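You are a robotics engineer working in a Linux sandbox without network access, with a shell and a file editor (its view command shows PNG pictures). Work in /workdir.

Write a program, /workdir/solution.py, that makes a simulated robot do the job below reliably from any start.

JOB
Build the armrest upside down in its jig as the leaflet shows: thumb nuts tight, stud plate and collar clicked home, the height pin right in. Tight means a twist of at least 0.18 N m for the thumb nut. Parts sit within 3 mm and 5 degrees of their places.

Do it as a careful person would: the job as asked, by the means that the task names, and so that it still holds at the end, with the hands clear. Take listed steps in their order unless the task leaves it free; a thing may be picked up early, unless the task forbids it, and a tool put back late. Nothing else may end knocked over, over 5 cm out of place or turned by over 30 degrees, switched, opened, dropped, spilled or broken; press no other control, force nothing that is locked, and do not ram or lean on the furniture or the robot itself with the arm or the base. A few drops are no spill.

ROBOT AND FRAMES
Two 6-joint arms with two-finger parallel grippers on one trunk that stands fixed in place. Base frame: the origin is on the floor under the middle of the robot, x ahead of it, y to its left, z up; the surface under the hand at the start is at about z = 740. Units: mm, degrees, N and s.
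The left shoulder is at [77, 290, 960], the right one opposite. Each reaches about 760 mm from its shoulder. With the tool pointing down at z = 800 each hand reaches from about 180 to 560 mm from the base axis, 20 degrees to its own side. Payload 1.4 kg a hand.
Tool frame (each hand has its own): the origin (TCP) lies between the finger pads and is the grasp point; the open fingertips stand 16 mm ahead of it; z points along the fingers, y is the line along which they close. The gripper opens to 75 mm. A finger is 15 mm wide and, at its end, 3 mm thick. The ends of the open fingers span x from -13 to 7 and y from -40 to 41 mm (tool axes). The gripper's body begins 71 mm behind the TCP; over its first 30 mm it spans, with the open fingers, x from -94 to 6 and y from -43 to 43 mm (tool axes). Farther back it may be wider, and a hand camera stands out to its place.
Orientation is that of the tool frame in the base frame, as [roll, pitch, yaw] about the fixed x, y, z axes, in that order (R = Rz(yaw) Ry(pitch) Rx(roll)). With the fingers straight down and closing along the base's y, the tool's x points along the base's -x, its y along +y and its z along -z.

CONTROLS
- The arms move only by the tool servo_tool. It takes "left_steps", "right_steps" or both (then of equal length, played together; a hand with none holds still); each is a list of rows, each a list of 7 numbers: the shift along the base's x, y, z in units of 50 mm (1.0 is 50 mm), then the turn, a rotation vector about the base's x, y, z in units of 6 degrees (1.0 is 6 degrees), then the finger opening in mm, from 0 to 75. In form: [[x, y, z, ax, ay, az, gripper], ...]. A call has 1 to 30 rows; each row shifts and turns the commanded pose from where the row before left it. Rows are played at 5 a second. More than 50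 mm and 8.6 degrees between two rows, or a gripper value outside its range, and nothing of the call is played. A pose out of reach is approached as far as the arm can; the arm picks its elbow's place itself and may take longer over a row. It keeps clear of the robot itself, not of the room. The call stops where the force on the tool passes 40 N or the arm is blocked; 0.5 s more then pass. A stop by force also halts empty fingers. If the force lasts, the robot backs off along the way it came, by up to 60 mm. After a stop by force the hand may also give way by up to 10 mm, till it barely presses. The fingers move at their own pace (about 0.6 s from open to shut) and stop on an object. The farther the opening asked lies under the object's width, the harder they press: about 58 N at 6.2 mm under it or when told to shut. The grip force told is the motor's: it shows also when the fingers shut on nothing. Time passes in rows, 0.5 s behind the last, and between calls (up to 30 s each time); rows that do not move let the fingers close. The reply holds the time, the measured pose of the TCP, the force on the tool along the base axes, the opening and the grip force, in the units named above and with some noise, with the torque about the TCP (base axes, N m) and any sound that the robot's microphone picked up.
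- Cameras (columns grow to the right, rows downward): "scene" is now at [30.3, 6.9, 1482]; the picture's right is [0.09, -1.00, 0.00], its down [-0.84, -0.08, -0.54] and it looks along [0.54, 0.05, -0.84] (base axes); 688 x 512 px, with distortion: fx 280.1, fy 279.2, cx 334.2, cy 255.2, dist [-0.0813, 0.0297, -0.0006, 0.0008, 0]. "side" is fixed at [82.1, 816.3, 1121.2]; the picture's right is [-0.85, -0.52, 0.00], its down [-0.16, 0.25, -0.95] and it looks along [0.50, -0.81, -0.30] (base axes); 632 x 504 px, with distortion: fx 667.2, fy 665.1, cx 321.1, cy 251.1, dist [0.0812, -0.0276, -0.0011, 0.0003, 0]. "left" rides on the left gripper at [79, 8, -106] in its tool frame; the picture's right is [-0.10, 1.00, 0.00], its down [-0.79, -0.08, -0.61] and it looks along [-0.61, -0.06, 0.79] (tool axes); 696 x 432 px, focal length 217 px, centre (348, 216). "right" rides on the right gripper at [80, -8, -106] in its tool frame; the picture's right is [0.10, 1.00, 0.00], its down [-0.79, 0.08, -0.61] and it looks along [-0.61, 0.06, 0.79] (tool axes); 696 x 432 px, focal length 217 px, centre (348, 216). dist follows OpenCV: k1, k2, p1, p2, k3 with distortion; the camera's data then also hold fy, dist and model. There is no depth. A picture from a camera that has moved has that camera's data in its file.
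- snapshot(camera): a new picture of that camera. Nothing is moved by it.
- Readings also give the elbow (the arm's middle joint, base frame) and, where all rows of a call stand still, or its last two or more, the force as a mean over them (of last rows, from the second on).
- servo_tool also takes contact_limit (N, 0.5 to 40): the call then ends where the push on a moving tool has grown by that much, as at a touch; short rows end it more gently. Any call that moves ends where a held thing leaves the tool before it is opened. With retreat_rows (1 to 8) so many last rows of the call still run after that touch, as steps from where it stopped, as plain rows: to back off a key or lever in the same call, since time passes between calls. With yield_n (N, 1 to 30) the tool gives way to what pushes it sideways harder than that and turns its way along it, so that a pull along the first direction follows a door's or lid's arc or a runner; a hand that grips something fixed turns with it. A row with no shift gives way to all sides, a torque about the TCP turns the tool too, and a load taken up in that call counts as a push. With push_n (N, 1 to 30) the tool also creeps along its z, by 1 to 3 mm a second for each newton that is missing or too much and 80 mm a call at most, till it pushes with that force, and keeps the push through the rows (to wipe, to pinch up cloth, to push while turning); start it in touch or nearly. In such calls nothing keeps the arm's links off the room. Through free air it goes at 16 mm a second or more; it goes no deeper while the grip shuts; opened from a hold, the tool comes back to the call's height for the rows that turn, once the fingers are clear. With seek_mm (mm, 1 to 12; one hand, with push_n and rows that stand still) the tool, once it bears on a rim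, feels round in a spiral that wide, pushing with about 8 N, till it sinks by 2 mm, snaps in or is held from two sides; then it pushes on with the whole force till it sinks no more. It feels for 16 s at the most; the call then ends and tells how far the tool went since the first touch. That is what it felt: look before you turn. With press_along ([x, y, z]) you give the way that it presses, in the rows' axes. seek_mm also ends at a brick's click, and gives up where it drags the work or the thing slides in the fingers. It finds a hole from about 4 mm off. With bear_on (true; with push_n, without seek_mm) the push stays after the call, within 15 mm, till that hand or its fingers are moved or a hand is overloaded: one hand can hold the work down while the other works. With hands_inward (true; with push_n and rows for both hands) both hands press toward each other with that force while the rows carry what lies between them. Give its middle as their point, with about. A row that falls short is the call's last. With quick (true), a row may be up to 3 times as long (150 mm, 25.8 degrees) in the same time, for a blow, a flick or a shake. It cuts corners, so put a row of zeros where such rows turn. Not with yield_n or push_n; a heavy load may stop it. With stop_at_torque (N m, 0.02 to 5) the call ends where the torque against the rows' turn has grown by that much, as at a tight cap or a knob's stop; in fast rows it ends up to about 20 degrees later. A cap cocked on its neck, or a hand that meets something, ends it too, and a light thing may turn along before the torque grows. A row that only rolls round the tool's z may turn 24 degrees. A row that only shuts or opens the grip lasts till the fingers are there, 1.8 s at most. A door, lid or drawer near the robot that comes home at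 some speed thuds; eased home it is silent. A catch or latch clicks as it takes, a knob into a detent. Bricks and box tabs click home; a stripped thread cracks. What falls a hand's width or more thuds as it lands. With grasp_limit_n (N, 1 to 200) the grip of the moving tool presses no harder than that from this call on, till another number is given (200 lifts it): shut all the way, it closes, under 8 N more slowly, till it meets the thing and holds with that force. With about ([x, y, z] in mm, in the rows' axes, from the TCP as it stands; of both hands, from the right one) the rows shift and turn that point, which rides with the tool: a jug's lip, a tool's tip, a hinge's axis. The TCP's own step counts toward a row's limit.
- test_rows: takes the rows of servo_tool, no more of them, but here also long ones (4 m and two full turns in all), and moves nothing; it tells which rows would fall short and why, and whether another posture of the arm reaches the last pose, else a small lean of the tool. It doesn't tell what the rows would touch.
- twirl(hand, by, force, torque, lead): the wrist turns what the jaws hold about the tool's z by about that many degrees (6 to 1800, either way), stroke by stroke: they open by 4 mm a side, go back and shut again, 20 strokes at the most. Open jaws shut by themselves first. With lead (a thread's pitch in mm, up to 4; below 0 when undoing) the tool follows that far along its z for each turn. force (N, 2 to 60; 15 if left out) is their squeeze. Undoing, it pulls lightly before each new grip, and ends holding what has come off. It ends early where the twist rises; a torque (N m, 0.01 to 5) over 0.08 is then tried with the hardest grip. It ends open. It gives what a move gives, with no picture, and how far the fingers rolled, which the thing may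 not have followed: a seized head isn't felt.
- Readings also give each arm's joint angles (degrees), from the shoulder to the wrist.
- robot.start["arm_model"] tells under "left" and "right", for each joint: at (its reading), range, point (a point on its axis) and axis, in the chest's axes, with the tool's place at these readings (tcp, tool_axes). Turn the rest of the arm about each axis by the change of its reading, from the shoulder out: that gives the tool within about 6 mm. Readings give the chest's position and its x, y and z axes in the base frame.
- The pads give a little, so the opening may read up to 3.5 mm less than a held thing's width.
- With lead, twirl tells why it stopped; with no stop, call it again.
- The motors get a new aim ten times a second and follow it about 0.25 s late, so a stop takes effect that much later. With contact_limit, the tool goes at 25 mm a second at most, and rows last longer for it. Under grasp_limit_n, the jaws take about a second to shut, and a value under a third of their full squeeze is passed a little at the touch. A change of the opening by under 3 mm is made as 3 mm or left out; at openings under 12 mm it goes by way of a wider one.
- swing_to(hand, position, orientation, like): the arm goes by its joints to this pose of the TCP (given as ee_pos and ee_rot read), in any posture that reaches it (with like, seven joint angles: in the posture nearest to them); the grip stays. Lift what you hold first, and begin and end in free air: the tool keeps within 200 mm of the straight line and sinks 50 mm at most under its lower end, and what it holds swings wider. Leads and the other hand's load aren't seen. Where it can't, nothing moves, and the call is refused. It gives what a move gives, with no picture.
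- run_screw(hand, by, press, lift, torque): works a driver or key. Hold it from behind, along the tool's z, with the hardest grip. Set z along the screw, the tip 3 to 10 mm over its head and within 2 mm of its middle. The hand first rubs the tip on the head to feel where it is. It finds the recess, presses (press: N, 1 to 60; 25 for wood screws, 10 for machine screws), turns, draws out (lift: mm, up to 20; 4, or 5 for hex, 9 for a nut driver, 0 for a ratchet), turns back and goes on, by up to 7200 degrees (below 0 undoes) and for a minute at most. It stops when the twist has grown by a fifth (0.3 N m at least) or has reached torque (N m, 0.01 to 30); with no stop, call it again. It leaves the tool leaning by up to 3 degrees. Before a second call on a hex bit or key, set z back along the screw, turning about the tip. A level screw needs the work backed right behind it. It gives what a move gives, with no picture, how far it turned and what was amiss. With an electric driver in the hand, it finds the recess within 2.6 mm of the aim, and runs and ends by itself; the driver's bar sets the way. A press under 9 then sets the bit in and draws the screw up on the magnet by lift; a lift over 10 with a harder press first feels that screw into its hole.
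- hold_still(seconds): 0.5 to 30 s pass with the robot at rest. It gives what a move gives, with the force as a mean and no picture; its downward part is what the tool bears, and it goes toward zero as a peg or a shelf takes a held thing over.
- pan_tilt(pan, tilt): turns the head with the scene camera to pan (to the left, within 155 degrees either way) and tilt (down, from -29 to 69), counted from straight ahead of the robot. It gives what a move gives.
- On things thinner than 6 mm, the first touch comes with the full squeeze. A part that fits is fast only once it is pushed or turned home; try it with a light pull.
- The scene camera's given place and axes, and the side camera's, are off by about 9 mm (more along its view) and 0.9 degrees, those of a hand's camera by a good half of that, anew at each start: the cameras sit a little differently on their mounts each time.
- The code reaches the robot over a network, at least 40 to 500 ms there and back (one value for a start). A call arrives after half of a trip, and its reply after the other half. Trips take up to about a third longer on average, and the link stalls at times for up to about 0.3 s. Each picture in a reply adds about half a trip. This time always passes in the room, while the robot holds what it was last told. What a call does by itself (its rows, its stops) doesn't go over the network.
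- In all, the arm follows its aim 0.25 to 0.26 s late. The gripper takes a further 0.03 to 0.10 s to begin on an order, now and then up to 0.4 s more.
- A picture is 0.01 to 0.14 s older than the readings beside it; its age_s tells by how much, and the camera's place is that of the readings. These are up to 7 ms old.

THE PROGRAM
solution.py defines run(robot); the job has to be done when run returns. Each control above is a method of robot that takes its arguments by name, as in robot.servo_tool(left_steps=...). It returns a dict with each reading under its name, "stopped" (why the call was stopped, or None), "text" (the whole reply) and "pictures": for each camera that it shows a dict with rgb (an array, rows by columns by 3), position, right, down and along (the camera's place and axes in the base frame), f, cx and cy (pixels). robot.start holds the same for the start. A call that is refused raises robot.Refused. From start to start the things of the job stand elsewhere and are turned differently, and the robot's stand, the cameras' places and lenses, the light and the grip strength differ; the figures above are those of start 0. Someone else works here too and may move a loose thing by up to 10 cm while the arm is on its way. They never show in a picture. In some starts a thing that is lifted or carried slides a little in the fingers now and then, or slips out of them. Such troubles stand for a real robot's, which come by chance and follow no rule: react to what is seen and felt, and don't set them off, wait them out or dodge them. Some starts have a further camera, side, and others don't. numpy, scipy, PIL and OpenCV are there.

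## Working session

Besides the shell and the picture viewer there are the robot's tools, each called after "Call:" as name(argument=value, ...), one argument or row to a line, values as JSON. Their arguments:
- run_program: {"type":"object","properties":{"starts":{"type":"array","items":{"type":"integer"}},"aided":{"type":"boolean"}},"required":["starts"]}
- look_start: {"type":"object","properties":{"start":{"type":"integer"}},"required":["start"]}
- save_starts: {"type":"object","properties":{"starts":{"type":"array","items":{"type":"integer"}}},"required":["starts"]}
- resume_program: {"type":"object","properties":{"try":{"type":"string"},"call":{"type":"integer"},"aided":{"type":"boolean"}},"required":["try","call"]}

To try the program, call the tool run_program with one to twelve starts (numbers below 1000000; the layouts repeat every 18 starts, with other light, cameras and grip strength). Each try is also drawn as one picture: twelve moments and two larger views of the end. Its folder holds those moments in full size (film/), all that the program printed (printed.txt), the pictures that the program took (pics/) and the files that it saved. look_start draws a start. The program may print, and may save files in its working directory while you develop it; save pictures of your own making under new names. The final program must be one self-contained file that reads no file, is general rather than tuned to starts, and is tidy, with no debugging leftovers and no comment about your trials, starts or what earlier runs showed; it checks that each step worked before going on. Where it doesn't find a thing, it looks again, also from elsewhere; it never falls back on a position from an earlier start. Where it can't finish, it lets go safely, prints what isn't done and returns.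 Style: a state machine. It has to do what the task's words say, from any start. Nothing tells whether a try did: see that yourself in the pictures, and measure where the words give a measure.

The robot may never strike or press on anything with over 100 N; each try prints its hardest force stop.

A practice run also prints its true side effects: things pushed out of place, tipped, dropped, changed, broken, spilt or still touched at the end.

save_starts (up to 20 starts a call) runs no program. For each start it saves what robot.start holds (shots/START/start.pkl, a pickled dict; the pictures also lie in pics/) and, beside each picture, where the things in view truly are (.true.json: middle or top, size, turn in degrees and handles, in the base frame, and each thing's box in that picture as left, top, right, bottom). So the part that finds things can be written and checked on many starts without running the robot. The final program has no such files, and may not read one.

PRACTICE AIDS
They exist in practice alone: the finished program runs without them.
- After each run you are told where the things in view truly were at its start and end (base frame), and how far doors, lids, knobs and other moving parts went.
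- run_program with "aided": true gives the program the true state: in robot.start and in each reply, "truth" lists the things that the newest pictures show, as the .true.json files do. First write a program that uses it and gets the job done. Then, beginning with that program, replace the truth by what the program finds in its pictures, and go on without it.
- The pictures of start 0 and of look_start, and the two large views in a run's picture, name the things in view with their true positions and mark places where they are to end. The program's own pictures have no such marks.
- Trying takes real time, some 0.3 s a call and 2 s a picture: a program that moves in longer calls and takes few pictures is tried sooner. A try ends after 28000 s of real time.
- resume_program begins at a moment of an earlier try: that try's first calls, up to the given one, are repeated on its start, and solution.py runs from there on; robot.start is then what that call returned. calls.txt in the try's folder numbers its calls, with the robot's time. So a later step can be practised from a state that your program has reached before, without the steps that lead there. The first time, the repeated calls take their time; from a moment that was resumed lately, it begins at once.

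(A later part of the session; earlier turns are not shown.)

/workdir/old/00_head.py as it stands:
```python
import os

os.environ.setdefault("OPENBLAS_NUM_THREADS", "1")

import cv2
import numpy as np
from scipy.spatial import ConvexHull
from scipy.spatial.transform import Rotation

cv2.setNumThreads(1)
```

```bash
cd /workdir; cat src/00_head.py src/10_geometry.py src/15_kinematics.py
```

```text
import copy
import os
from collections import namedtuple

os.environ.setdefault("OPENBLAS_NUM_THREADS", "1")

import cv2
import numpy as np
from scipy.spatial import ConvexHull
from scipy.spatial.transform import Rotation

cv2.setNumThreads(1)
# ---------------------------------------------------------------- rigid motions

X, Y, Z = np.eye(3)


def rot(axis, degrees):
    """Rotation matrix (or a stack of them) about a unit axis."""
    angle = np.radians(np.asarray(degrees, float))[..., None, None]
    cross = np.cross(np.eye(3), axis)
    return np.eye(3) + np.sin(angle) * cross + (1 - np.cos(angle)) * (cross @ cross)


def frame(turn=np.eye(3), place=(0, 0, 0)):
    """Homogeneous pose (or a stack of them)."""
    turn, place = np.asarray(turn, float), np.asarray(place, float)
    pose = np.zeros(np.broadcast_shapes(turn.shape[:-2], place.shape[:-1]) + (4, 4))
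    pose[..., :3, :3], pose[..., :3, 3], pose[..., 3, 3] = turn, place, 1
    return pose


def shift(x=0.0, y=0.0, z=0.0):
    return frame(place=(x, y, z))


def along(way, distance, pose):
    """A pose moved by a distance (or by each of several) in a direction."""
    return frame(place=np.multiply.outer(distance, way)) @ pose


def inv(pose):
    turn = np.swapaxes(pose[..., :3, :3], -1, -2)
    return frame(turn, -(turn @ pose[..., :3, 3:])[..., 0])


def carry(pose, points):
    """Points (n, 3) taken through a pose or a stack of poses."""
    return np.asarray(points, float) @ np.swapaxes(pose[..., :3, :3], -1, -2) + pose[..., None, :3, 3]


def unit(vector):
    vector = np.asarray(vector, float)
    return vector / np.maximum(np.linalg.norm(vector, axis=-1, keepdims=True), 1e-12)


def from_twist(twist):
    """Pose of a small motion [x, y, z in mm, rotation vector in degrees]."""
    twist = np.asarray(twist, float)
    return frame(Rotation.from_rotvec(twist[..., 3:], degrees=True).as_matrix(), twist[..., :3])


def to_twist(pose):
    turn = Rotation.from_matrix(pose[..., :3, :3]).as_rotvec(degrees=True)
    return np.concatenate([pose[..., :3, 3], turn], -1)


def apart(a, b):
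    """Distance and angle between two poses."""
    twist = to_twist(inv(a) @ b)
    return np.linalg.norm(twist[..., :3], axis=-1), np.linalg.norm(twist[..., 3:], axis=-1)


def angle_between(a, b):
    return np.degrees(np.arccos(np.clip(np.sum(unit(a) * unit(b), -1), -1, 1)))


def turn_onto(a, b):
    """The shortest rotation that takes direction a to direction b."""
    axis = np.cross(a, b)
    if np.linalg.norm(axis) < 1e-9:
        axis = np.cross(a, X if abs(a[0]) < 0.9 else Y)
    return rot(unit(axis), angle_between(a, b))


def flattened(pose):
    """Only the level shift and the turn about the vertical."""
    return frame(turn_onto(pose[:3, 2], Z) @ pose[:3, :3], pose[:3, 3] * [1, 1, 0])


def turned_about(point, turn):
    return frame(turn, point - turn @ point)


# ---------------------------------------------------------------- shapes

class Solid:
    """A convex piece: the hull of some points."""

    def __init__(self, points, material=None):
        self.points = np.asarray(points, float)
        self.material = material
        planes = ConvexHull(self.points).equations
        self.planes = planes[np.unique(planes.round(4) + 0.0, axis=0, return_index=True)[1]]
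        self.centre = (self.points.min(0) + self.points.max(0)) / 2
        self.half = self.points.max(0) - self.centre
        self.radius = np.linalg.norm(self.points - self.centre, axis=1).max()

    def moved(self, pose):
        return Solid(carry(pose, self.points), self.material)

    def height(self, points):
        """How far points lie outside (a lower bound; below 0 inside)."""
        return (points @ self.planes[:, :3].T + self.planes[:, 3]).max(-1)

    def edges(self):
        """Corner numbers and the two face normals of each edge."""
        on = np.abs(self.points @ self.planes[:, :3].T + self.planes[:, 3]) < 1e-3
        shared = np.triu(on.T.astype(int) @ on, 1)
        for a, b in zip(*np.nonzero(shared >= 2)):
            corners = np.flatnonzero(on[:, a] & on[:, b])
            yield corners[0], corners[-1], self.planes[a, :3], self.planes[b, :3]


def box(xs, ys, zs, material=None):
    return Solid([(x, y, z) for x in xs for y in ys for z in zs], material)


def loft(*layers, material=None):
    """Hull of outlines at several heights: (outline, z), ..."""
    return Solid(np.vstack([np.c_[outline, np.full(len(outline), z)] for outline, z in layers]), material)


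def prism(outline, low, high, material=None):
    return loft((outline, low), (outline, high), material=material)


def circle(radius, x=0.0, y=0.0, sides=24):
    angles = np.arange(sides) * 2 * np.pi / sides
    return np.c_[x + radius * np.cos(angles), y + radius * np.sin(angles)]


def rounded(length, width, radius, steps=5):
    """Outline of a rectangle with round corners."""
    arc = np.radians(np.linspace(0, 90, steps + 1))
    quarter = np.c_[length / 2 - radius + radius * np.cos(arc), width / 2 - radius + radius * np.sin(arc)]
    return np.vstack([quarter * sign for sign in ((1, 1), (-1, 1), (-1, -1), (1, -1))])


def soft_block(length, width, height, radius, material=None):
    """A block with all its edges rounded."""
    arc = np.radians(np.linspace(0, 90, 5))
    layers = [(rounded(length - 2 * inset, width - 2 * inset, radius + 0.4 - inset, 4), z)
              for inset, rise in radius * (1 - np.c_[np.sin(arc), np.cos(arc)]) for z in (rise, height - rise)]
    return loft(*layers, material=material)


def sleeve(outer, inner, low, high, material=None):
    """Four walls round a rectangular opening; outer and inner are (length, width)."""
    (a, b), (c, d) = np.divide(outer, 2), np.divide(inner, 2)
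    return ([box((-a, a), (s * d, s * b), (low, high), material) for s in (1, -1)]
            + [box((s * c, s * a), (-d, d), (low, high), material) for s in (1, -1)])


def round_sleeve(outline, inner, low, high, material=None):
    """The same inside a rounded outline."""
    (a, b), side = np.divide(inner, 2), outline[:, 1].max()
    end = np.vstack([outline[outline[:, 0] > 0], [(a, side), (a, -side)]])
    return ([box((-a, a), (s * b, s * side), (low, high), material) for s in (1, -1)]
            + [prism(s * end, low, high, material) for s in (1, -1)])


def thinned(points, cell):
    """Numbers of the points that remain when one is kept in each cell of a grid."""
    return np.sort(np.unique(np.floor(points / cell + 0.37).astype(int), axis=0, return_index=True)[1])


def rim(centre, normal, radius):
    """The mouth of a bore, or a screw head: a circle drawn on a face."""
    return carry(frame(turn_onto(Z, np.asarray(normal, float)), centre),
                 np.c_[circle(radius, sides=12), np.zeros(12)]), np.asarray(normal, float)


CREASE, CORNER, CURVED, DRAWN = range(4)


class Shape:
    """A union of convex solids, with sample points along the edges that a camera can see."""

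    def __init__(self, solids, rims=(), step=2.0):
        self.solids = solids
        self.corners = np.vstack([s.points for s in solids] + [loop for loop, _ in rims])
        self.centre = (self.corners.min(0) + self.corners.max(0)) / 2
        self.half = self.corners.max(0) - self.centre
        self.radius = np.linalg.norm(self.corners - self.centre, axis=1).max()
        self.centres = np.array([s.centre for s in solids])
        self.radii = np.array([s.radius for s in solids])
        most = max(len(s.planes) for s in solids)
        self.planes = np.array([np.resize(s.planes, (most, 4)) for s in solids], np.float32)
        rows, first = [], 0
        for solid in solids:
            rows += [(first + i, first + j, a, b, CURVED if a @ b > 0.9 else CREASE) for i, j, a, b in solid.edges()]
            first += len(solid.points)
        for loop, normal in rims:
            rows += [(first + i, first + (i + 1) % len(loop), normal, normal, DRAWN) for i in range(len(loop))]
            first += len(loop)
        self._sample_edges(*map(np.array, zip(*rows)), step)
        self.cloud = self.points[thinned(self.points, 1.5 * step)]

    def _sample_edges(self, start, end, side_a, side_b, kind, step):
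        along = self.corners[end] - self.corners[start]
        length = np.linalg.norm(along, axis=1)
        count = np.maximum(1, np.round(length / step)).astype(int)
        edge = np.repeat(np.arange(len(count)), count)
        share = (np.arange(len(edge)) - np.repeat(np.cumsum(count) - count, count) + 0.5) / count[edge]
        points = self.corners[start][edge] + share[:, None] * along[edge]
        a, b, kind = side_a[edge], side_b[edge], kind[edge]
        cosine = np.sum(a * b, 1, keepdims=True)
        over_a = self.height(points + 0.03 * a - 0.15 * unit(b - cosine * a)) < 0
        over_b = self.height(points + 0.03 * b - 0.15 * unit(a - cosine * b)) < 0
        beyond = self.height(points + 0.1 * unit(a + b)) < 0
        hollow = (over_a ^ over_b) & beyond & (kind == CREASE)
        keep = hollow | ~(over_a | over_b | beyond)
        a, b = np.where((hollow & over_a)[:, None], -a, a), np.where((hollow & over_b)[:, None], -b, b)
        self.kind = np.where(hollow, CORNER, kind)[keep]
        self.points, self.side_a, self.side_b = points[keep], a[keep], b[keep]
        self.tangent, self.length = unit(along)[edge][keep], (length / count)[edge][keep]
        self.ends, self.share = np.c_[start, end][edge][keep], share[keep]

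    def height(self, points, limit=20.0):
        """How far points lie outside the shape, up to a limit (a lower bound; below 0 inside)."""
        flat = points.reshape(-1, 3)
        height = np.full(len(flat), float(limit))
        near = np.flatnonzero(np.all(np.abs(flat - self.centre) < self.half + limit, 1))
        flat = flat[near].T.copy()
        for solid in self.solids if len(near) else ():
            outside = np.maximum(np.abs(flat - solid.centre[:, None]) - solid.half[:, None], 0)
            outside = np.sqrt(np.sum(outside ** 2, 0))
            close = np.flatnonzero(outside < limit)
            if len(close):
                above = (solid.planes[:, :3] @ flat[:, close] + solid.planes[:, 3:]).max(0)
                above = np.where(outside[close] > 0, np.maximum(above, outside[close]), above)
                height[near[close]] = np.minimum(height[near[close]], above)
        return height.reshape(points.shape[:-1])

    def facing(self, eye):
        """Numbers of the edge samples that an eye would see if nothing were in the way."""
        sight = unit(eye - self.points)
        a, b = np.sum(sight * self.side_a, 1), np.sum(sight * self.side_b, 1)
        shown = np.choose(self.kind, [(a > 0) | (b > 0), (a > 0) & (b > 0), a * b < 0, a > 0.25])
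        return np.flatnonzero(shown)

    def hides(self, points, eye, grow=-0.2):
        """Which points the shape hides from the eye; all in the shape's own frame."""
        hidden = np.zeros(len(points), bool)
        ray = eye - points
        span = np.linalg.norm(ray, axis=1)
        way = ray / span[:, None]
        to_centre = self.centres - eye
        reach = np.clip(-way @ to_centre.T, 0, span[:, None])
        miss = np.sum(to_centre ** 2, 1) + reach * (reach + 2 * way @ to_centre.T)
        point, solid = np.nonzero(miss < (self.radii + max(grow, 0)) ** 2)
        if len(point):
            planes = self.planes[solid]
            height = np.einsum("npk,nk->np", planes[..., :3], points[point].astype(np.float32)) + planes[..., 3] - grow
            slope = np.einsum("npk,nk->np", planes[..., :3], ray[point].astype(np.float32))
            cut = -height / np.where(np.abs(slope) < 1e-6, 1e-6, slope)
            enter = np.where(slope <= -1e-6, cut, 0).max(1)
            leave = np.where(slope > -1e-6, cut, 1).min(1)
            hidden[point[np.maximum(enter, 0) < np.minimum(leave, 1)]] = True
        return hidden
# ---------------------------------------------------------------- the arms

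SIDES = {"left": 1, "right": -1}
SHOULDER, UPPER_ARM, FOREARM, FOREARM_BEND, WRIST = 20.0, 264.0, 252.2, 13.76, 74.0
STRETCH = UPPER_ARM + FOREARM - 5.0  # nearer to a straight elbow the arm does not follow steadily
WRIST_TO_TCP = np.array([44.0, 0.0, 166.3])
JOINT_RANGE = np.array([[-148, 148], [-88, 118], [2, 175], [-88, 88], [-88, 88], [-118, 118]], float)
DOWN = np.diag([-1.0, 1.0, -1.0])


def arm_base(side):
    return np.array([60.0, 300.0 * SIDES[side], 960.0])


def joints_of(side, reply):
    """The six moving joints: swing, shoulder, elbow, wrist pitch, wrist yaw and roll."""
    read, sign = reply[side + "_joint angles"], -SIDES[side]
    return np.array([sign * read[0], read[1], read[3], read[4], sign * (read[5] - 90), sign * read[6]])


def pose_of(side, reply):
    return frame(Rotation.from_euler("xyz", reply[side + "_ee_rot"], degrees=True).as_matrix(), reply[side + "_ee_pos"])


def joint_places(side, joints):
    """Shoulder, elbow, wrist pitch joint and wrist centre, for one set of joints or a stack."""
    slope = np.radians(np.cumsum(joints[..., 1:4], -1) - [0, FOREARM_BEND, 0])
    links = np.array([UPPER_ARM, FOREARM, WRIST])
    out = SHOULDER + np.cumsum(np.insert(links * np.sin(slope), 0, 0, -1), -1)
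    up = np.cumsum(np.insert(links * np.cos(slope), 0, 0, -1), -1)
    swing = np.radians(joints[..., :1])
    return arm_base(side) + np.stack([out * np.cos(swing), out * np.sin(swing), up], -1)


def tool_pose(side, joints):
    joints = np.asarray(joints, float)
    turn = (rot(Z, joints[..., 0]) @ rot(Y, joints[..., 1:4].sum(-1))
            @ rot(X, joints[..., 4]) @ rot(Z, joints[..., 5]))
    return frame(turn, joint_places(side, joints)[..., 3, :] + turn @ WRIST_TO_TCP)


def solve_joints(side, pose):
    """Joints for tool poses, and how far they keep from their limits (degrees; below 0 out of reach)."""
    turn = pose[..., :3, :3]
    wrist = pose[..., :3, 3] - turn @ WRIST_TO_TCP - arm_base(side)
    swing = np.degrees(np.arctan2(wrist[..., 1], wrist[..., 0]))
    local = rot(Z, -swing) @ turn
    pitch = np.arctan2(local[..., 0, 2], local[..., 2, 2]) % (2 * np.pi)
    out = np.hypot(wrist[..., 0], wrist[..., 1]) - SHOULDER - WRIST * np.sin(pitch)
    up = wrist[..., 2] - WRIST * np.cos(pitch)
    bend = np.arccos(np.clip((out ** 2 + up ** 2 - UPPER_ARM ** 2 - FOREARM ** 2) / (2 * UPPER_ARM * FOREARM), -1, 1))
    shoulder = np.degrees(np.arctan2(out, up) - np.arctan2(FOREARM * np.sin(bend), UPPER_ARM + FOREARM * np.cos(bend)))
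    elbow = np.degrees(bend) + FOREARM_BEND
    joints = np.stack([swing, shoulder, elbow, np.degrees(pitch) - shoulder - elbow,
                       -np.degrees(np.arcsin(np.clip(local[..., 1, 2], -1, 1))),
                       np.degrees(np.arctan2(local[..., 1, 0], local[..., 1, 1]))], -1)
    room = np.minimum(joints - JOINT_RANGE[:, 0], JOINT_RANGE[:, 1] - joints).min(-1)
    return joints, np.minimum(room, STRETCH - np.hypot(out, up))


def twist_of_turns(pose, points, axes):
    """The tool's twist, in its own axes, for one degree about each of some axes (6 by n)."""
    back = np.swapaxes(pose[..., :3, :3], -1, -2)
    moved = np.radians(np.cross(axes, pose[..., None, :3, 3] - points))
    return np.concatenate([back @ np.swapaxes(moved, -1, -2), back @ np.swapaxes(axes, -1, -2)], -2)


def joint_slopes(side, joints):
    """The tool's twist for one degree of each joint."""
    pose, places = tool_pose(side, joints), joint_places(side, joints)
    swing = rot(Z, joints[..., 0])
    yaw = swing @ rot(Y, joints[..., 1:4].sum(-1))
    axes = np.stack([swing[..., 2]] + 3 * [swing[..., 1]] + [yaw[..., 0], pose[..., :3, 2]], -2)
    points = np.insert(places[..., [0, 1, 2, 3, 3], :], 0, arm_base(side), -2)
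    return twist_of_turns(pose, points, axes)


def link_balls(side, joints):
    """Centres and radii of balls that cover the arm from the shoulder to the wrist."""
    shoulder, elbow, pitch, centre = np.moveaxis(joint_places(side, joints), -2, 0)
    back = -(rot(Z, joints[..., 0]) @ rot(Y, joints[..., 1:4].sum(-1)))[..., 0]
    centres = ([shoulder + share * (elbow - shoulder) for share in (0, 0.25, 0.5, 0.75, 1)]
               + [elbow + share * (pitch - elbow) for share in (0.2, 0.4, 0.6, 0.8, 1)]
               + [(pitch + centre) / 2 + 20 * back, centre, centre + 50 * back])
    return np.stack(centres, -2), np.array([55, 45, 45, 45, 50, 70, 60, 50, 45, 45, 48, 42, 40.0])
```

```bash
cd /workdir; cat src/20_models.py
```

```text
# ---------------------------------------------------------------- the bench
# The bench frame has its origin on the table under the middle of the jig's nest, x to the back, z up.

TABLE_HEIGHT = 740.0
BOARD, JIG = 8.0, 11.8
BOARDS = [((-59.7, 43.2), (-134.8, 134.8), JIG), ((-120, 150), (165, 385), BOARD), ((-120, 150), (-405, -165), BOARD)]
STUD = 66.0


def nest_block(inner, half):
    outline = ((inner, JIG), (inner, 22.6), (inner + 2.7, 28), (inner + 12, 28), (inner + 12, JIG))
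    return np.array([(u, v, z) for v in (-half, half) for u, z in outline])


def bench_shape():
    solids = [box(xs, ys, (0, top), "wood") for xs, ys, top in BOARDS]
    screws = [rim((x, y, top + 0.2), Z, 4.1) for xs, ys, top in BOARDS
              for x in np.add(xs, (8.8, -8.8)) for y in np.add(ys, (8.8, -8.8))]
    for sign in (1, -1):
        solids += [Solid(nest_block(29.8, 12) * [sign, 1, 1] + [0, y, 0], "wood") for y in (72, -72)]
        solids.append(Solid(nest_block(110.7, 14)[:, [1, 0, 2]] * [1, sign, 1], "wood"))
    solids += [wall.moved(shift(40.2, -350)) for wall in sleeve((40, 70), (13.1, 39.2), BOARD, 42, "wood")]
    solids += [prism(circle(2.7, -95, y, 16), BOARD, 12.8, "metal") for y in (-375, -315, -255, -195)]
    return Shape(solids, screws)


def rests_shape():
    """The bars under the glide strip and the forks under the pin."""
    solids = [box((79, 123), (y - 3, y + 3), (BOARD, 16), "wood") for y in (230, 320)]
    solids += [box((x - 2, x + 2), (-283, -267), (BOARD, 26), "wood") for x in (84, 104)]
    solids += [box((x - 2, x + 2), (y - 1.8, y + 1.8), (26, 32), "wood") for x in (84, 104) for y in (-281.2, -268.8)]
    return Shape(solids + [box((64, 74), (-279, -271), (BOARD, 18), "wood")])


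BENCH, RESTS = bench_shape(), rests_shape()
LEAFLET = Shape([Solid([(x, y, z) for y in (-210, 210) for x, z in ((0, 0), (153, 265), (193, 0))], "paper")], step=6)
ROOM = Shape([box((-2000, 2000), (-2000, 2000), (-200, 0)),
              box((-2000, 2000), (-2000, -535), (0, 2000)),
              box((410, 2000), (-2000, 2000), (0, 2000)),
              box((-140, 410), (445, 2000), (0, 110)),
              box((150, 410), (445, 2000), (0, 280))], step=2000)
STAND = Shape([box((-75, 157), (-410, 410), (868, 895)), prism(circle(55), 895, 1560)]
              + [prism(circle(55, 60, y), 895, 960) for y in (300, -300)], step=8)

# ---------------------------------------------------------------- the gripper

TIP = 16.0
# z, straight edge, back edge, inner face, outer face and outer face at the back edge of the finger on +y
FINGER_PROFILE = [(13.6, 6.2, -5.5, -0.3, 2.2, 2.9), (8.6, 5.9, -10.4, -0.2, 3.8, 3.6), (-4.4, 5.9, -22.0, 0.1, 5.4, 5.4),
                  (-22.4, 6.0, -37.9, 1.2, 11.3, 10.4), (-38.4, 6.0, -52.7, 2.3, 18.4, 18.4),
                  (-46.4, 6.1, -65.4, 2.8, 21.5, 20.8), (-52.4, 6.0, -92.1, 3.9, 24.4, 11.0),
                  (-60.4, 8.0, -91.7, 4.0, 23.0, 16.8)]


def finger_shape(sign, profile):
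    cuts = [[(front, sign * inner, z), (front, sign * outer, z), (back, sign * outer_back, z), (back, sign * inner, z)]
            for z, front, back, inner, outer, outer_back in profile]
    return Shape([Solid(a + b) for a, b in zip(cuts, cuts[1:])])


FINGERS = {sign: finger_shape(sign, FINGER_PROFILE) for sign in (1, -1)}
FINGER_ROOM = finger_shape(1, [(TIP, 7, -6, 0, 3, 3), (8.6, 7, -11, 0, 4, 4), (-4.4, 7, -22.5, 0, 6, 6), FINGER_PROFILE[3],
                               (-46.4, 7, -64, 2.8, 22, 22), (-53, 7, -94, 4, 25, 14), (-69, 10, -94, 4, 25, 20)])
PALM = [box((-96, 12), (-45, 45), (-91, -59)), box((-96, -68), (-18, 18), (-116, -91)),
        prism(circle(31, -44, sides=12), -200, -91)]
PALM_SHAPE = Shape(PALM, step=8)
BODY_ROOM = {side: Shape(PALM + [Solid([(x, y + sign * dy, z + dz) for x, dy, dz in ((-16, 0, 0), (80, 8, 10))
                                        for y in (-7, 7) for z in (-131, -117)]),
                                 box((68, 109), (sign * 8 - 16, sign * 8 + 16), (-134, -93))], step=5)
             for side, sign in SIDES.items()}


def hand_points(side, gap):
    finger = FINGER_ROOM.cloud + [0, gap / 2, 0]
    finger = np.vstack([finger[finger[:, 2] > -10], finger[finger[:, 2] <= -10][::3]])
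    return np.vstack([finger, finger * [1, -1, 1], BODY_ROOM[side].cloud[::2], FINGER_ROOM.corners[:4] + [0, gap / 2, 0],
                      (FINGER_ROOM.corners[:4] + [0, gap / 2, 0]) * [1, -1, 1], BODY_ROOM[side].corners])


def hand_corners(side, gap):
    finger = FINGER_ROOM.corners + [0, gap / 2, 0]
    return np.vstack([finger, finger * [1, -1, 1], BODY_ROOM[side].corners])


def hand_height(side, gap, points, limit):
    """How far points (tool frame) lie from the gripper."""
    folded = np.stack([points[..., 0], np.abs(points[..., 1]) - gap / 2, points[..., 2]], -1)
    return np.minimum(FINGER_ROOM.height(folded, limit), BODY_ROOM[side].height(points, limit))


# ---------------------------------------------------------------- the parts
# Each part's frame has z up as it sits in the armrest, with the origin at its foot.

def pad_shape():
    outline = rounded(220.8, 58.4, 17.8)
    return Shape([prism(outline, 0, 20, "black")] + round_sleeve(outline, (180.5, 40), 20, 25.1, "black"))


def plate_shape():
    studs = [loft((circle(3, x, 0, 16), 15.5), (circle(3, x, 0, 16), 46.5), (circle(2, x, 0, 16), 48), material="metal")
             for x in (STUD, -STUD)]
    return Shape([soft_block(178.6, 38, 15.8, 1.9, "blue")] + studs)


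def strip_shape():
    holes = [rim((x, 0, z), Z * sign, 3.7) for x in (STUD, -STUD) for z, sign in ((0, -1), (8, 1))]
    return Shape([prism(rounded(170, 36, 5.2), 0, 8, "white")], holes)


def column_shape():
    solids = [prism(rounded(170.2, 36, 8), 0, 5.8, "black")] + sleeve((55.7, 29.3), (48.4, 22.3), 5.8, 96, "black")
    solids += sleeve((57.6, 31.6), (55.7, 29.3), 86.5, 87.7, "black")
    solids += [Solid([(sign * x, y, z) for y in (-2.1, 2.1) for x, z in ((27.8, 5.8), (44, 5.8), (27.8, 30))], "black")
               for sign in (1, -1)]
    holes = [rim((x, 0, 5.8), Z, 3.4) for x in (STUD, -STUD)] + [rim((0, sign * 14.65, 42), Y * sign, 4.3) for sign in (1, -1)]
    return Shape(solids, holes)


def spacer_shape():
    return Shape([prism(circle(11), 0, 8, "metal")], [rim((0, 0, z), Z * sign, 3.3) for z, sign in ((0, -1), (8, 1))])


def nut_shape():
    return Shape([prism(circle(6.9), 0, 11.9, "yellow"), prism(circle(13.1), 11.9, 24, "yellow")], [rim((0, 0, 0), -Z, 3.3)])


def liner_shape():
    solids = []
    for length, side, heights in ((23.1, 10.5, (0, 30.6)), (28, 15, (30.6, 40))):
        solids += [box((19.4, length), (-side, side), heights, "white")]
        solids += [box((0, 19.4), (sign * 6.55, sign * side), heights, "white") for sign in (1, -1)]
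    return Shape(solids)


def collar_shape():
    outline = rounded(64, 38, 2.6, 2)
    return Shape(round_sleeve(outline, (41.5, 15.4), 18.3, 22, "grey") + round_sleeve(outline, (56.8, 30.8), 0, 18.3, "grey"))


def bracket_shape():
    def oblong(a, b):
        return np.array([(x, y) for x in (-a, a) for y in (-b, b)])
    solids = [loft((oblong(17.6, 4.5), 0), (oblong(19, 5.9), 4.4), (oblong(19, 5.9), 126.9), material="metal"),
              prism(rounded(38, 91, 3.7, 3) + [0, 39.6], 126.9, 135, "metal")]
    holes = [rim((0, sign * 5.9, z), Y * sign, 4.6) for sign in (1, -1) for z in (18, 36)]
    holes += [rim((0, y, z), Z * sign, 3.3) for y in (40, 68) for z, sign in ((135, 1), (126.9, -1))]
    return Shape(solids, holes)


def pin_shape():
    shaft = loft((circle(2.6, sides=16), 0), (circle(4, sides=16), 2), (circle(4, sides=16), 34), material="metal")
    return Shape([prism(circle(11.8), 34, 48, "red"), shaft])


def grid(xs, ys, zs):
    return np.array([(x, y, z) for x in np.ravel(xs) for y in np.ravel(ys) for z in np.ravel(zs)], float)


def lowest(shape, turns):
    """How far below its origin the shape reaches when turned."""
    return (turns[..., 2, :] @ shape.corners.T).min(-1)


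def ground_under(place):
    """The height of the board or the table at a place."""
    return sum(top for xs, ys, top in BOARDS if xs[0] < place[0] < xs[1] and ys[0] < place[1] < ys[1])


class Kind:
    """A sort of part: its shape, where it can be pinched, and how it can lie on a table."""

    def __init__(self, name, shape, turns, weight, balance, pinches, rests, presses):
        self.name, self.shape = name, shape
        self.round = turns > 2
        self.symmetries = frame(rot(Z, np.arange(turns) * 360 / turns))
        self.weight, self.balance = weight, np.array(balance, float)
        self.pinches = pinches  # closing axis, width and the points that may lie just inside the fingertips
        self.presses = presses  # points on which a fingertip may push it home
        self.rests = [unit(down) for down in rests]
        self.material = max(shape.solids, key=lambda solid: np.prod(solid.half)).material

    def twin(self, pose, like):
        """Of the poses that look the same, the one nearest to another."""
        relative = np.swapaxes(pose[..., :3, :3], -1, -2) @ like[..., :3, :3]
        angle = np.degrees(np.arctan2(relative[..., 1, 0] - relative[..., 0, 1], relative[..., 0, 0] + relative[..., 1, 1]))
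        step = 360 / len(self.symmetries)
        return pose @ frame(rot(Z, angle if self.round else step * np.rint(angle / step)))

    def differences(self, poses, pose):
        """How far the part's corners lie from those at another pose."""
        corners = self.shape.centre + self.shape.half * grid(*3 * [(-0.8, 0.8)])
        return np.linalg.norm(carry(self.twin(poses, pose), corners) - carry(pose, corners), axis=-1).max(-1)

    def face_up(self, poses):
        """The same poses, with a part whose two faces are alike taken as right way up."""
        over = (poses[:, 2, 2] < 0) & (self in (SPACER, STRIP))
        return np.where(over[:, None, None], poses @ turned_about(self.shape.centre, rot(X, 180)), poses)

    def downs(self):
        """All directions in the part's own axes that may point down when it lies."""
        downs = np.vstack([self.symmetries[:, :3, :3] @ down for down in self.rests])
        return downs[thinned(downs, 0.01)]

    def levelled(self, pose):
        """The pose in which the part lies on the board or the table, on its nearest rest."""
        downs = self.downs() @ pose[:3, :3].T
        middle = carry(pose, [self.balance])[0]
        level = turned_about(middle, turn_onto(downs[downs[:, 2].argmin()], -Z)) @ pose
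        level[2, 3] = ground_under(middle) - lowest(self.shape, level[:3, :3])
        if self is STRIP and RESTS.height(carry(level, self.shape.cloud)).min() < -1:
            level[2, 3] += BOARD
        return level

    def settled(self, pose, cov):
        """A measured pose with its covariance, made level if it is nearly so."""
        level = self.levelled(pose)
        if self.differences(level, pose) < 1.2 + self.shape.radius / 80:
            return level, upright_spread(level, 1, 0.1, 0.1, 1)
        return pose, cov

    def tipped(self, pose, down):
        """The pose after falling from an edge onto the rest whose own direction down is given."""
        corners = carry(pose, self.shape.corners)
        pivot = corners[corners[:, 2] < corners[:, 2].min() + 1].mean(0)
        return self.levelled(turned_about(pivot, turn_onto(pose[:3, :3] @ down, -Z)) @ pose)


PAD = Kind("arm pad", pad_shape(), 2, 2.0, (0, 0, 12),
           [(Y, 58, grid(np.arange(-80, 81, 16), 0, (9, 12, 16))), (X, 20, grid((-100, 100), (-6, 0, 6), (25, 26, 27, 28)))],
           [-Z, Z, Y], grid((-10, 0, 10), 0, 20))
PLATE = Kind("stud plate", plate_shape(), 2, 1.2, (0, 0, 9),
             [(Y, 38, grid(np.arange(-45, 46, 15), 0, (8, 11, 13, 14.5, 16))),
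              (Z, 16, grid((-30, -15, 0, 15, 30), (-12, -4, 4, 12), 8))], [-Z, Y, (0, 0.74, 0.67)],
             grid((-10, 0, 10), 0, 16))
STRIP = Kind("glide strip", strip_shape(), 2, 0.5, (0, 0, 4),
             [(Y, 36, grid(np.arange(-48, 49, 12), 0, (4, 6, 7.5, 9, 10.5)))], [-Z, Y], grid((-10, 0, 10), 0, 8))
COLUMN = Kind("arm column", column_shape(), 2, 1.3, (0, 0, 32),
              [(Y, 29.3, grid((-12, 0, 12), 0, (45, 60, 75))), (X, 55.4, grid(0, 0, (45, 60, 75)))], [-Z, Y],
              grid((-52, 52), (-9, 9), 6))
SPACER = Kind("spacer", spacer_shape(), 24, 0.1, (0, 0, 4),
              [(Y, 22, grid(0, 0, (4, 6, 7, 8, 9, 10)))], [-Z, X], grid((-6, 6), (-6, 6), 8))
NUT = Kind("thumb nut", nut_shape(), 24, 0.1, (0, 0, 15),
           [(Y, 26, grid(0, 0, (15, 18, 21)))], [-Z, Z, (0.89, 0, -0.46), X], grid(0, 0, 24))
LINER = Kind("slide liner", liner_shape(), 1, 0.2, (13.5, 0, 25),
             [(Y, 30, grid((9, 14, 19, 23), 0, (33, 35.5, 38))), (Y, 21, grid((9, 15), 0, (8, 16))),
              (X, 28, grid(14, (-8, 0, 8), (33, 35.5, 38)))], [-Z, Z, -X, X, Y, -Y], grid(22.5, 0, 40))
COLLAR = Kind("column collar", collar_shape(), 2, 0.3, (0, 0, 13),
              [(Y, 38, grid((-14, 0, 14), 0, (9, 12, 15))), (X, 64, grid(0, (-6, 0, 6), (9, 12, 15))),
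               (Z, 22, grid((-14, 0, 14), (-12, 12), 11))], [-Z, Z, Y, X], grid(0, (-12, 12), 22))
BRACKET = Kind("seat bracket", bracket_shape(), 1, 3.0, (0, 13, 85),
               [(X, 38, np.vstack([grid(0, (-3, 0, 3), (70, 85, 100, 112, 120, 128)), grid(0, (8, 18, 30), (128, 131, 134))])),
                (Y, 11.8, grid((-10, 0, 10), 0, (60, 75, 90))), (Z, 8.1, grid((-10, 0, 10), (30, 42, 54), 130.95))],
               [X, -X, (0, 0.85, -0.52), -Y, Z], grid(0, 2, 135))
PIN = Kind("height pin", pin_shape(), 24, 0.2, (0, 0, 34),
           [(Y, 23.4, grid(0, 0, (39, 41.5, 44)))], [(0.97, 0, -0.23), X, Z], grid(0, 0, 48))
KINDS = [PAD, PLATE, STRIP, COLUMN, SPACER, SPACER, NUT, NUT, LINER, LINER, COLLAR, BRACKET, PIN]
```

```bash
cd /workdir; cat src/30_vision.py src/40_world.py
```

```text
# ---------------------------------------------------------------- pictures

def spread(mm, degrees):
    """Covariance of a pose from its standard deviations."""
    return np.diag(np.r_[np.broadcast_to(mm, 3), np.broadcast_to(degrees, 3)].astype(float) ** 2)


def upright_spread(pose, across, up, lean, yaw):
    """Covariance, in a pose's own axes, of deviations given along and about the bench's axes."""
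    back = np.kron(np.eye(2), pose[:3, :3].T)
    return back @ spread((across, across, up), (lean, lean, yaw)) @ back.T


def slip_spread(hold, mm, degrees):
    """Covariance, in a held part's own axes, of its sliding and turning between the finger pads."""
    back = inv(shift(z=-6) @ hold)
    adjoint = np.kron(np.eye(2), back[:3, :3])
    adjoint[:3, 3:] = np.radians(np.cross(back[:3, 3], back[:3, :3].T).T)
    return adjoint @ spread((mm, 0.2 + 0.1 * mm, mm), (0.25 * degrees, degrees, 0.25 * degrees)) @ adjoint.T


def camera_pose(picture):
    """The camera's pose in the base frame as the picture gives it."""
    u, _, v = np.linalg.svd(np.c_[picture["right"], picture["down"], picture["along"]])
    return frame(u @ v, picture["position"])


class Node:
    """An uncertain pose; its covariance is in its own axes."""

    def __init__(self, pose, cov=None):
        self.pose = pose
        self.cov = cov


def chain_pose(chain):
    pose = np.eye(4)
    for node in chain:
        pose = pose @ node.pose
    return pose


class Body:
    """A shape at the end of a chain of nodes."""

    def __init__(self, shape, chain, trust=1.0, blur=0.0):
        self.shape, self.chain = shape, chain
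        self.trust = trust  # weight of its edges in a fit; 0 for something that is only in the way
        self.blur = blur  # mm by which it is taken larger when it hides other things

    @property
    def pose(self):
        return chain_pose(self.chain)


class View:
    """A picture, the chain of nodes to its camera, and the bodies that stood in it."""

    def __init__(self, picture, chain, bodies=()):
        self.chain, self.bodies = chain, list(bodies)
        self.focal = np.array([picture["f"], picture.get("fy", picture["f"])], float)
        self.middle = np.array([picture["cx"], picture["cy"]], float) - 0.5
        self.rgb = np.asarray(picture["rgb"])[..., :3]
        self.size = np.array(self.rgb.shape[1::-1])
        if "dist" in picture:
            lens = np.array([[self.focal[0], 0, self.middle[0]], [0, self.focal[1], self.middle[1]], [0, 0, 1]])
            maps = cv2.initUndistortRectifyMap(lens, np.array(picture["dist"], float), None, lens,
                                               tuple(self.size), cv2.CV_32FC1)
            self.rgb = cv2.remap(self.rgb, *maps, cv2.INTER_CUBIC, borderMode=cv2.BORDER_REPLICATE)
        self.smooth = cv2.GaussianBlur(self.rgb.astype(np.float32), (0, 0), 0.6)

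    @property
    def pose(self):
        return chain_pose(self.chain)

    def without(self, parts):
        """The same picture with some parts only in the way."""
        view, doubtful = copy.copy(self), [part.body for part in parts]
        view.bodies = [Body(body.shape, body.chain, 0, 1) if body in doubtful else body for body in self.bodies]
        return view

    def pixels(self, seen):
        """Pixels of points given in the camera's axes."""
        return seen[..., :2] / np.maximum(seen[..., 2:], 1.0) * self.focal + self.middle

    def project(self, points):
        return self.pixels(carry(inv(self.pose), points))

    def inside(self, pixels, margin=3):
        return np.all((pixels > margin) & (pixels < self.size - 1 - margin), -1)

    def on_plane(self, pixels, height):
        """Where the rays through pixels meet a level plane."""
        pose = self.pose
        rays = np.c_[(np.atleast_2d(pixels) - self.middle) / self.focal, np.ones(len(np.atleast_2d(pixels)))]
        rays = rays @ pose[:3, :3].T
        return pose[:3, 3] + rays * ((height - pose[2, 3]) / np.minimum(rays[:, 2], -1e-3))[:, None]

    def hidden(self, points, skip=None):
        """Which points (world frame) the bodies hide."""
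        eye = self.pose[:3, 3]
        hidden = np.zeros(len(points), bool)
        for body in self.bodies:
            if body is not skip and not hidden.all():
                back = inv(body.pose)
                todo = np.flatnonzero(~hidden)
                hidden[todo] = body.shape.hides(carry(back, points[todo]), carry(back, [eye])[0], body.blur - 0.2)
        return hidden

    def outline(self, body, spacing=3.0):
        """Numbers and weights of the body's edge samples that show in this picture."""
        shape, local = body.shape, inv(self.pose) @ body.pose
        eye = inv(local)[:3, 3]
        index = shape.facing(eye)
        seen = carry(local, shape.points[index])
        pixels = self.pixels(seen)
        tip = self.pixels(seen + shape.tangent[index] @ local[:3, :3].T * shape.length[index, None])
        drawn = np.linalg.norm(tip - pixels, axis=1) * ((seen[:, 2] > 20) & self.inside(pixels))
        total = np.floor(np.cumsum(np.minimum(drawn, spacing)) / spacing)
        keep = np.diff(total, prepend=0) > 0
        index, weight = index[keep], np.maximum(drawn[keep], spacing)
        keep = ~shape.hides(shape.points[index], eye)
        index, weight = index[keep], weight[keep]
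        keep = ~self.hidden(carry(body.pose, shape.points[index]), skip=body)
        return index[keep], np.minimum(weight[keep], 6.0)

    def contrast(self, pixels, normals, reach):
        """Strength of the edges met along each normal, at whole pixels from -reach to reach."""
        steps = np.arange(-reach - 0.5, reach + 1)
        line = pixels[:, None] + steps[:, None] * normals[:, None]
        across = np.c_[-normals[:, 1], normals[:, 0]][:, None]
        colour = sum(cv2.remap(self.smooth, (line + k * across).astype(np.float32), None, cv2.INTER_LINEAR,
                               borderMode=cv2.BORDER_REPLICATE) for k in (-1.3, 0, 1.3)) / 3
        change = np.diff(colour, axis=1)
        grey = change.mean(2, keepdims=True)
        slope = np.sqrt(grey[..., 0] ** 2 + 2.0 * np.mean((change - grey) ** 2, 2))
        level = colour.mean(2)
        level = np.minimum.reduce([np.roll(level, k, 1) for k in (-2, -1, 0, 1)])[:, :-1]
        return slope, 1.0 + 0.02 * level


class Match:
    """The edges found near one body's outline in one picture."""

    def __init__(self, view, body, reach, spacing=3.0):
        self.view, self.body, self.reach = view, body, reach
        self.index, self.weight = view.outline(body, spacing)
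        if not len(self.index):
            return
        local = inv(view.pose) @ body.pose
        seen = carry(local, body.shape.points[self.index])
        self.pixels = view.pixels(seen)
        scale = view.focal[0] / np.linalg.norm(seen, axis=1)
        self.worth = self.weight * body.trust / (np.maximum(25, 30 * scale) * (0.42 ** 2 + (0.2 * scale) ** 2))
        along = unit(view.pixels(seen + 0.1 * body.shape.tangent[self.index] @ local[:3, :3].T) - self.pixels)
        self.normals = np.c_[along[:, 1], -along[:, 0]]
        slope, noise = view.contrast(self.pixels, self.normals, reach + 1)
        before, here, after = slope[:, :-2], slope[:, 1:-1], slope[:, 2:]
        peak = (here >= before) & (here > after)
        self.place = np.arange(-reach, reach + 1) + peak * 0.5 * (before - after) / np.minimum(before - 2 * here + after, -1e-6)
        ratio = (here / noise[:, 1:-1]) ** 2
        self.strength = peak * ratio / (ratio + 2.0) * np.minimum(1, 0.5 + here / (cv2.dilate(here, np.ones((1, 7))) + 1e-6)) ** 2

    def linear(self):
        """Offsets of the outline along the normals since matching, and their derivatives by node."""
        view, body = self.view, self.body
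        back = inv(view.pose)
        seen = carry(back @ body.pose, body.shape.points[self.index])
        offset = np.sum((view.pixels(seen) - self.pixels) * self.normals, 1)
        scaled = self.normals * view.focal / seen[:, 2:]
        self.push = np.c_[scaled, -np.sum(scaled * seen[:, :2], 1) / seen[:, 2]]
        slopes = {}
        for chain, other, sign in ((body.chain, view.chain, 1), (view.chain, body.chain, -1)):
            pose = back
            for node in chain:
                pose = pose @ node.pose
                if node not in other:
                    moment = np.radians(np.cross(seen - pose[:3, 3], self.push))
                    slopes[node] = sign * np.c_[self.push @ pose[:3, :3], moment @ pose[:3, :3]]
        return offset, slopes

    def nearest(self, offset, width):
        """For each sample the miss to the likeliest edge, and how much that edge counts."""
        miss = self.place - offset[:, None]
        vote = self.strength * np.exp(-0.5 * (miss / width) ** 2)
        best = vote.argmax(1)[:, None]
        return np.take_along_axis(miss, best, 1)[:, 0], np.take_along_axis(vote, best, 1)[:, 0]

    def field(self, width):
        """The best vote at every whole offset, less what any offset would get."""
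        grid = np.arange(-self.reach, self.reach + 1)
        vote = self.strength.copy()
        for k in range(1, int(2.5 * width) + 1):
            faded = self.strength * np.exp(-0.5 * (k / width) ** 2)
            vote[:, k:] = np.maximum(vote[:, k:], faded[:, :-k])
            vote[:, :-k] = np.maximum(vote[:, :-k], faded[:, k:])
        return (vote - vote.mean(1, keepdims=True)) * (np.abs(grid) < self.reach)


class Fit:
    """Adjusts some nodes until the outlines of the bodies lie on the edges in the pictures."""

    def __init__(self, views, nodes):
        self.views, self.nodes = views, list(nodes)
        self.prior = [node.pose.copy() for node in self.nodes]
        self.prior_cov = np.zeros((6 * len(self.nodes),) * 2)
        for k, node in enumerate(self.nodes):
            self.prior_cov[6 * k:6 * k + 6, 6 * k:6 * k + 6] = node.cov
        self.prior_info = np.linalg.inv(self.prior_cov)
        self.cov = self.prior_cov

    def matches(self, reach, spacing=3.0):
        free = set(self.nodes)
        found = [Match(view, body, reach, spacing) for view in self.views for body in view.bodies
                 if body.trust and free & (set(view.chain) ^ set(body.chain))]
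        return [match for match in found if len(match.index)]

    def jacobian(self, match):
        offset, slopes = match.linear()
        return offset, np.hstack([slopes.get(node, np.zeros((len(offset), 6))) for node in self.nodes])

    def strain(self):
        return np.concatenate([to_twist(inv(prior) @ node.pose) for prior, node in zip(self.prior, self.nodes)])

    def apply(self, step):
        for node, twist in zip(self.nodes, step.reshape(-1, 6)):
            node.pose = node.pose @ from_twist(twist)

    def capture(self, reach, tries=1500):
        """Random search within the priors, for outlines that may be many pixels off."""
        matches = self.matches(reach, spacing=8.0)
        if not matches:
            return
        slopes = np.vstack([self.jacobian(match)[1] for match in matches]).astype(np.float32)
        weight = np.concatenate([match.weight * match.body.trust for match in matches]).astype(np.float32)
        first = np.arange(len(weight)) * (2 * reach + 1) + reach
        dice, strain = np.random.default_rng(0), self.strain()
        root = np.linalg.cholesky(self.prior_cov)
        cloud = dice.standard_normal((tries, len(root))) @ root.T * dice.uniform(0.3, 1.3, (tries, 1))
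        for width in np.geomspace(max(reach / 7, 1.5), 1.2, 6):
            field = np.vstack([match.field(width) for match in matches]).astype(np.float32).ravel()
            offsets = np.clip(np.rint(cloud.astype(np.float32) @ slopes.T), -reach, reach).astype(np.int32)
            total = cloud + strain
            score = field[first + offsets] @ weight - 4 * np.sum(total @ self.prior_info * total, 1)
            best = cloud[np.argsort(-score)[:tries // 30]]
            pick = dice.integers(len(best), size=(3, tries // 2))
            cloud = np.vstack([best, best[pick[0] // 3] + dice.uniform(0.1, 0.7, (tries // 2, 1)) * (best[pick[1]] - best[pick[2]])])
        self.apply(best[0])

    def settle(self, rounds=((5, (2.5, 1.8, 1.3)), (3, (1.2, 0.9, 0.8)))):
        """Gauss-Newton steps; each round looks for the edges anew within its reach."""
        for reach, widths in rounds:
            matches = self.matches(reach)
            for width in widths:
                info = self.prior_info.copy()
                pull = -self.prior_info @ self.strain()
                for match in matches:
                    offset, slopes = self.jacobian(match)
                    miss, vote = match.nearest(offset, width)
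                    weight = vote * match.worth
                    info += slopes.T @ (weight[:, None] * slopes)
                    pull += slopes.T @ (weight * miss)
                self.cov = np.linalg.inv(info)
                self.apply(self.cov @ pull)
        return self

    def cov_of(self, node):
        k = 6 * self.nodes.index(node)
        return self.cov[k:k + 6, k:k + 6]


def support(views, body):
    """Pixels of the body's outline that show in the views, and the share of them that lies on edges."""
    shown = found = 0.0
    for view in views:
        match = Match(view, body, 3)
        if len(match.index):
            shown += match.weight.sum()
            found += match.weight @ match.nearest(np.zeros(len(match.index)), 0.8)[1]
    return shown, found / max(shown, 1.0)
# ---------------------------------------------------------------- what is known of the bench

class Probe:
    """Something that rides with the tool, ready to be tested against other bodies."""

    def __init__(self, points, height):
        self.points, self.height = points, height
        self.middle = (points.min(0) + points.max(0)) / 2
        self.radius = np.linalg.norm(points - self.middle, axis=1).max()

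    @classmethod
    def of_hand(cls, side, gap):
        return cls(hand_points(side, gap), lambda points, limit: hand_height(side, gap, points, limit))

    @classmethod
    def of_shape(cls, shape, pose=np.eye(4)):
        return cls(carry(pose, shape.cloud), lambda points, limit: shape.height(carry(inv(pose), points), limit))

    def clearance(self, poses, bodies, limit=20.0):
        """The least distance to the bodies at each pose, up to a limit."""
        least = np.full(len(poses), float(limit))
        for body in bodies:
            shape, local = body.shape, inv(body.pose) @ poses
            middles = carry(local, [self.middle])[:, 0]
            near = np.flatnonzero(shape.height(middles, self.radius + limit) < self.radius + limit)
            for first in range(0, len(near), 48):
                some = near[first:first + 48]
                least[some] = np.minimum(least[some], shape.height(carry(local[some], self.points), limit).min(1))
                reach = np.linalg.norm(shape.cloud - middles[some, None], axis=2) < self.radius + limit
                cloud = shape.cloud[reach.any(0)]
                if len(cloud):
                    least[some] = np.minimum(least[some], self.height(carry(inv(local[some]), cloud), limit).min(1))
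        return least


class Part:
    """One loose part; it has a body while it is known where it lies."""

    def __init__(self, kind):
        self.kind = kind
        self.body = None
        self.seated = False
        self.traces = []  # poses near which it is to be sought while it has no body

    @property
    def node(self):
        return self.body.chain[-1]

    @property
    def pose(self):
        return self.body.pose

    @property
    def middle(self):
        return carry(self.pose, [self.kind.shape.centre])[0]

    def put(self, pose, cov):
        self.body = Body(self.kind.shape, [Node(pose, cov)])

    def lose(self, *traces):
        self.traces = ([self.pose] if self.body else []) + list(traces)
        self.body, self.seated = None, False


class World:
    """The bench with all that stands on it, in the bench frame."""

    def __init__(self, base, leaflet):
        self.base = base
        self.bench = Body(BENCH, [])
        self.rests = Body(RESTS, [], trust=0, blur=1)
        self.room = Body(ROOM, [])
        self.stand = Body(STAND, [Node(base)], trust=0, blur=8)
        self.leaflet = Body(LEAFLET, [Node(leaflet)], trust=0, blur=3)
        self.unknown = []
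        self.parts = [Part(kind) for kind in KINDS]

    def doubt(self, spots, height):
        """Keeps the arms off a stretch of the bench on which something may lie."""
        low, high = spots.min(0) - 40, spots.max(0) + 40
        self.unknown = [Body(Shape([box((low[0], high[0]), (low[1], high[1]), (0, height))], step=2000), [])]

    def lying(self, but=()):
        return [part for part in self.parts if part.body and part not in but]

    def in_sight(self):
        return [self.bench, self.rests, self.leaflet, self.stand] + [part.body for part in self.lying()]

    def obstacles(self, but=()):
        return ([self.room, self.bench, self.rests, self.leaflet, self.stand] + self.unknown
                + [part.body for part in self.lying(but)])


def log_colour(rgb):
    return np.log(np.asarray(rgb, np.float32) + 4)


def find_bench(picture):
    """The world with the robot's base and the leaflet in their places, from a scene picture."""
    camera = Node(camera_pose(picture), spread(9, 1))
    view, cell, half = View(picture, [camera]), 8.0, 60
    ground = grid(np.arange(-500, 1500, cell), np.arange(-1200, 1200, cell), TABLE_HEIGHT + BOARD).reshape(250, 300, 3)
    colour = log_colour(view.smooth)
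    warmth = cv2.remap(colour[..., 0] - colour[..., 2], view.project(ground).astype(np.float32), None,
                       cv2.INTER_LINEAR, borderMode=cv2.BORDER_REPLICATE)
    warmth = np.clip(warmth, *np.percentile(warmth, (5, 99))).astype(np.float32)
    patch = grid(*2 * [np.arange(-half, half + 1) * cell], BOARD / 2).reshape(2 * half + 1, 2 * half + 1, 3)
    best = []
    for yaw in np.arange(-90, 91, 3.0):
        height = BENCH.height(patch @ rot(Z, yaw), 60)
        wood, around = height <= 0, (height > 4) & (height < 50)
        template = wood / wood.sum() - around / around.sum()
        score = cv2.matchTemplate(warmth, template.astype(np.float32), cv2.TM_CCORR)
        middles = ground[half:-half, half:-half]
        score -= np.maximum(np.linalg.norm(middles[..., :2], axis=2) - 650, 0) * 1e-3
        i, j = np.unravel_index(score.argmax(), score.shape)
        best.append((score[i, j], yaw, *middles[i, j, :2]))
    _, yaw, x, y = max(best)
    bench = Node(frame(rot(Z, yaw), (x, y, TABLE_HEIGHT)), spread((8, 8, 0.01), (0.01, 0.01, 2)))
    view.bodies = [Body(BENCH, [bench])]
    fit = Fit([view], [camera, bench])
    fit.capture(8)
    fit.settle()
    if support([view], view.bodies[0])[1] < 0.3:
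        return None
    places = grid(np.arange(130, 281, 8), np.arange(-180, 181, 6), np.arange(-12, 13, 3))
    poses = bench.pose @ frame(rot(Z, places[:, 2]), places * [1, 1, 0])
    leaflet = Node(poses[Evidence(view).score(LEAFLET, poses, 0).argmax()], spread((8, 8, 0.1), (0.05, 0.05, 2)))
    view.bodies = [Body(LEAFLET, [leaflet])]
    Fit([view], [leaflet]).settle()
    return World(inv(bench.pose), inv(bench.pose) @ leaflet.pose)
```

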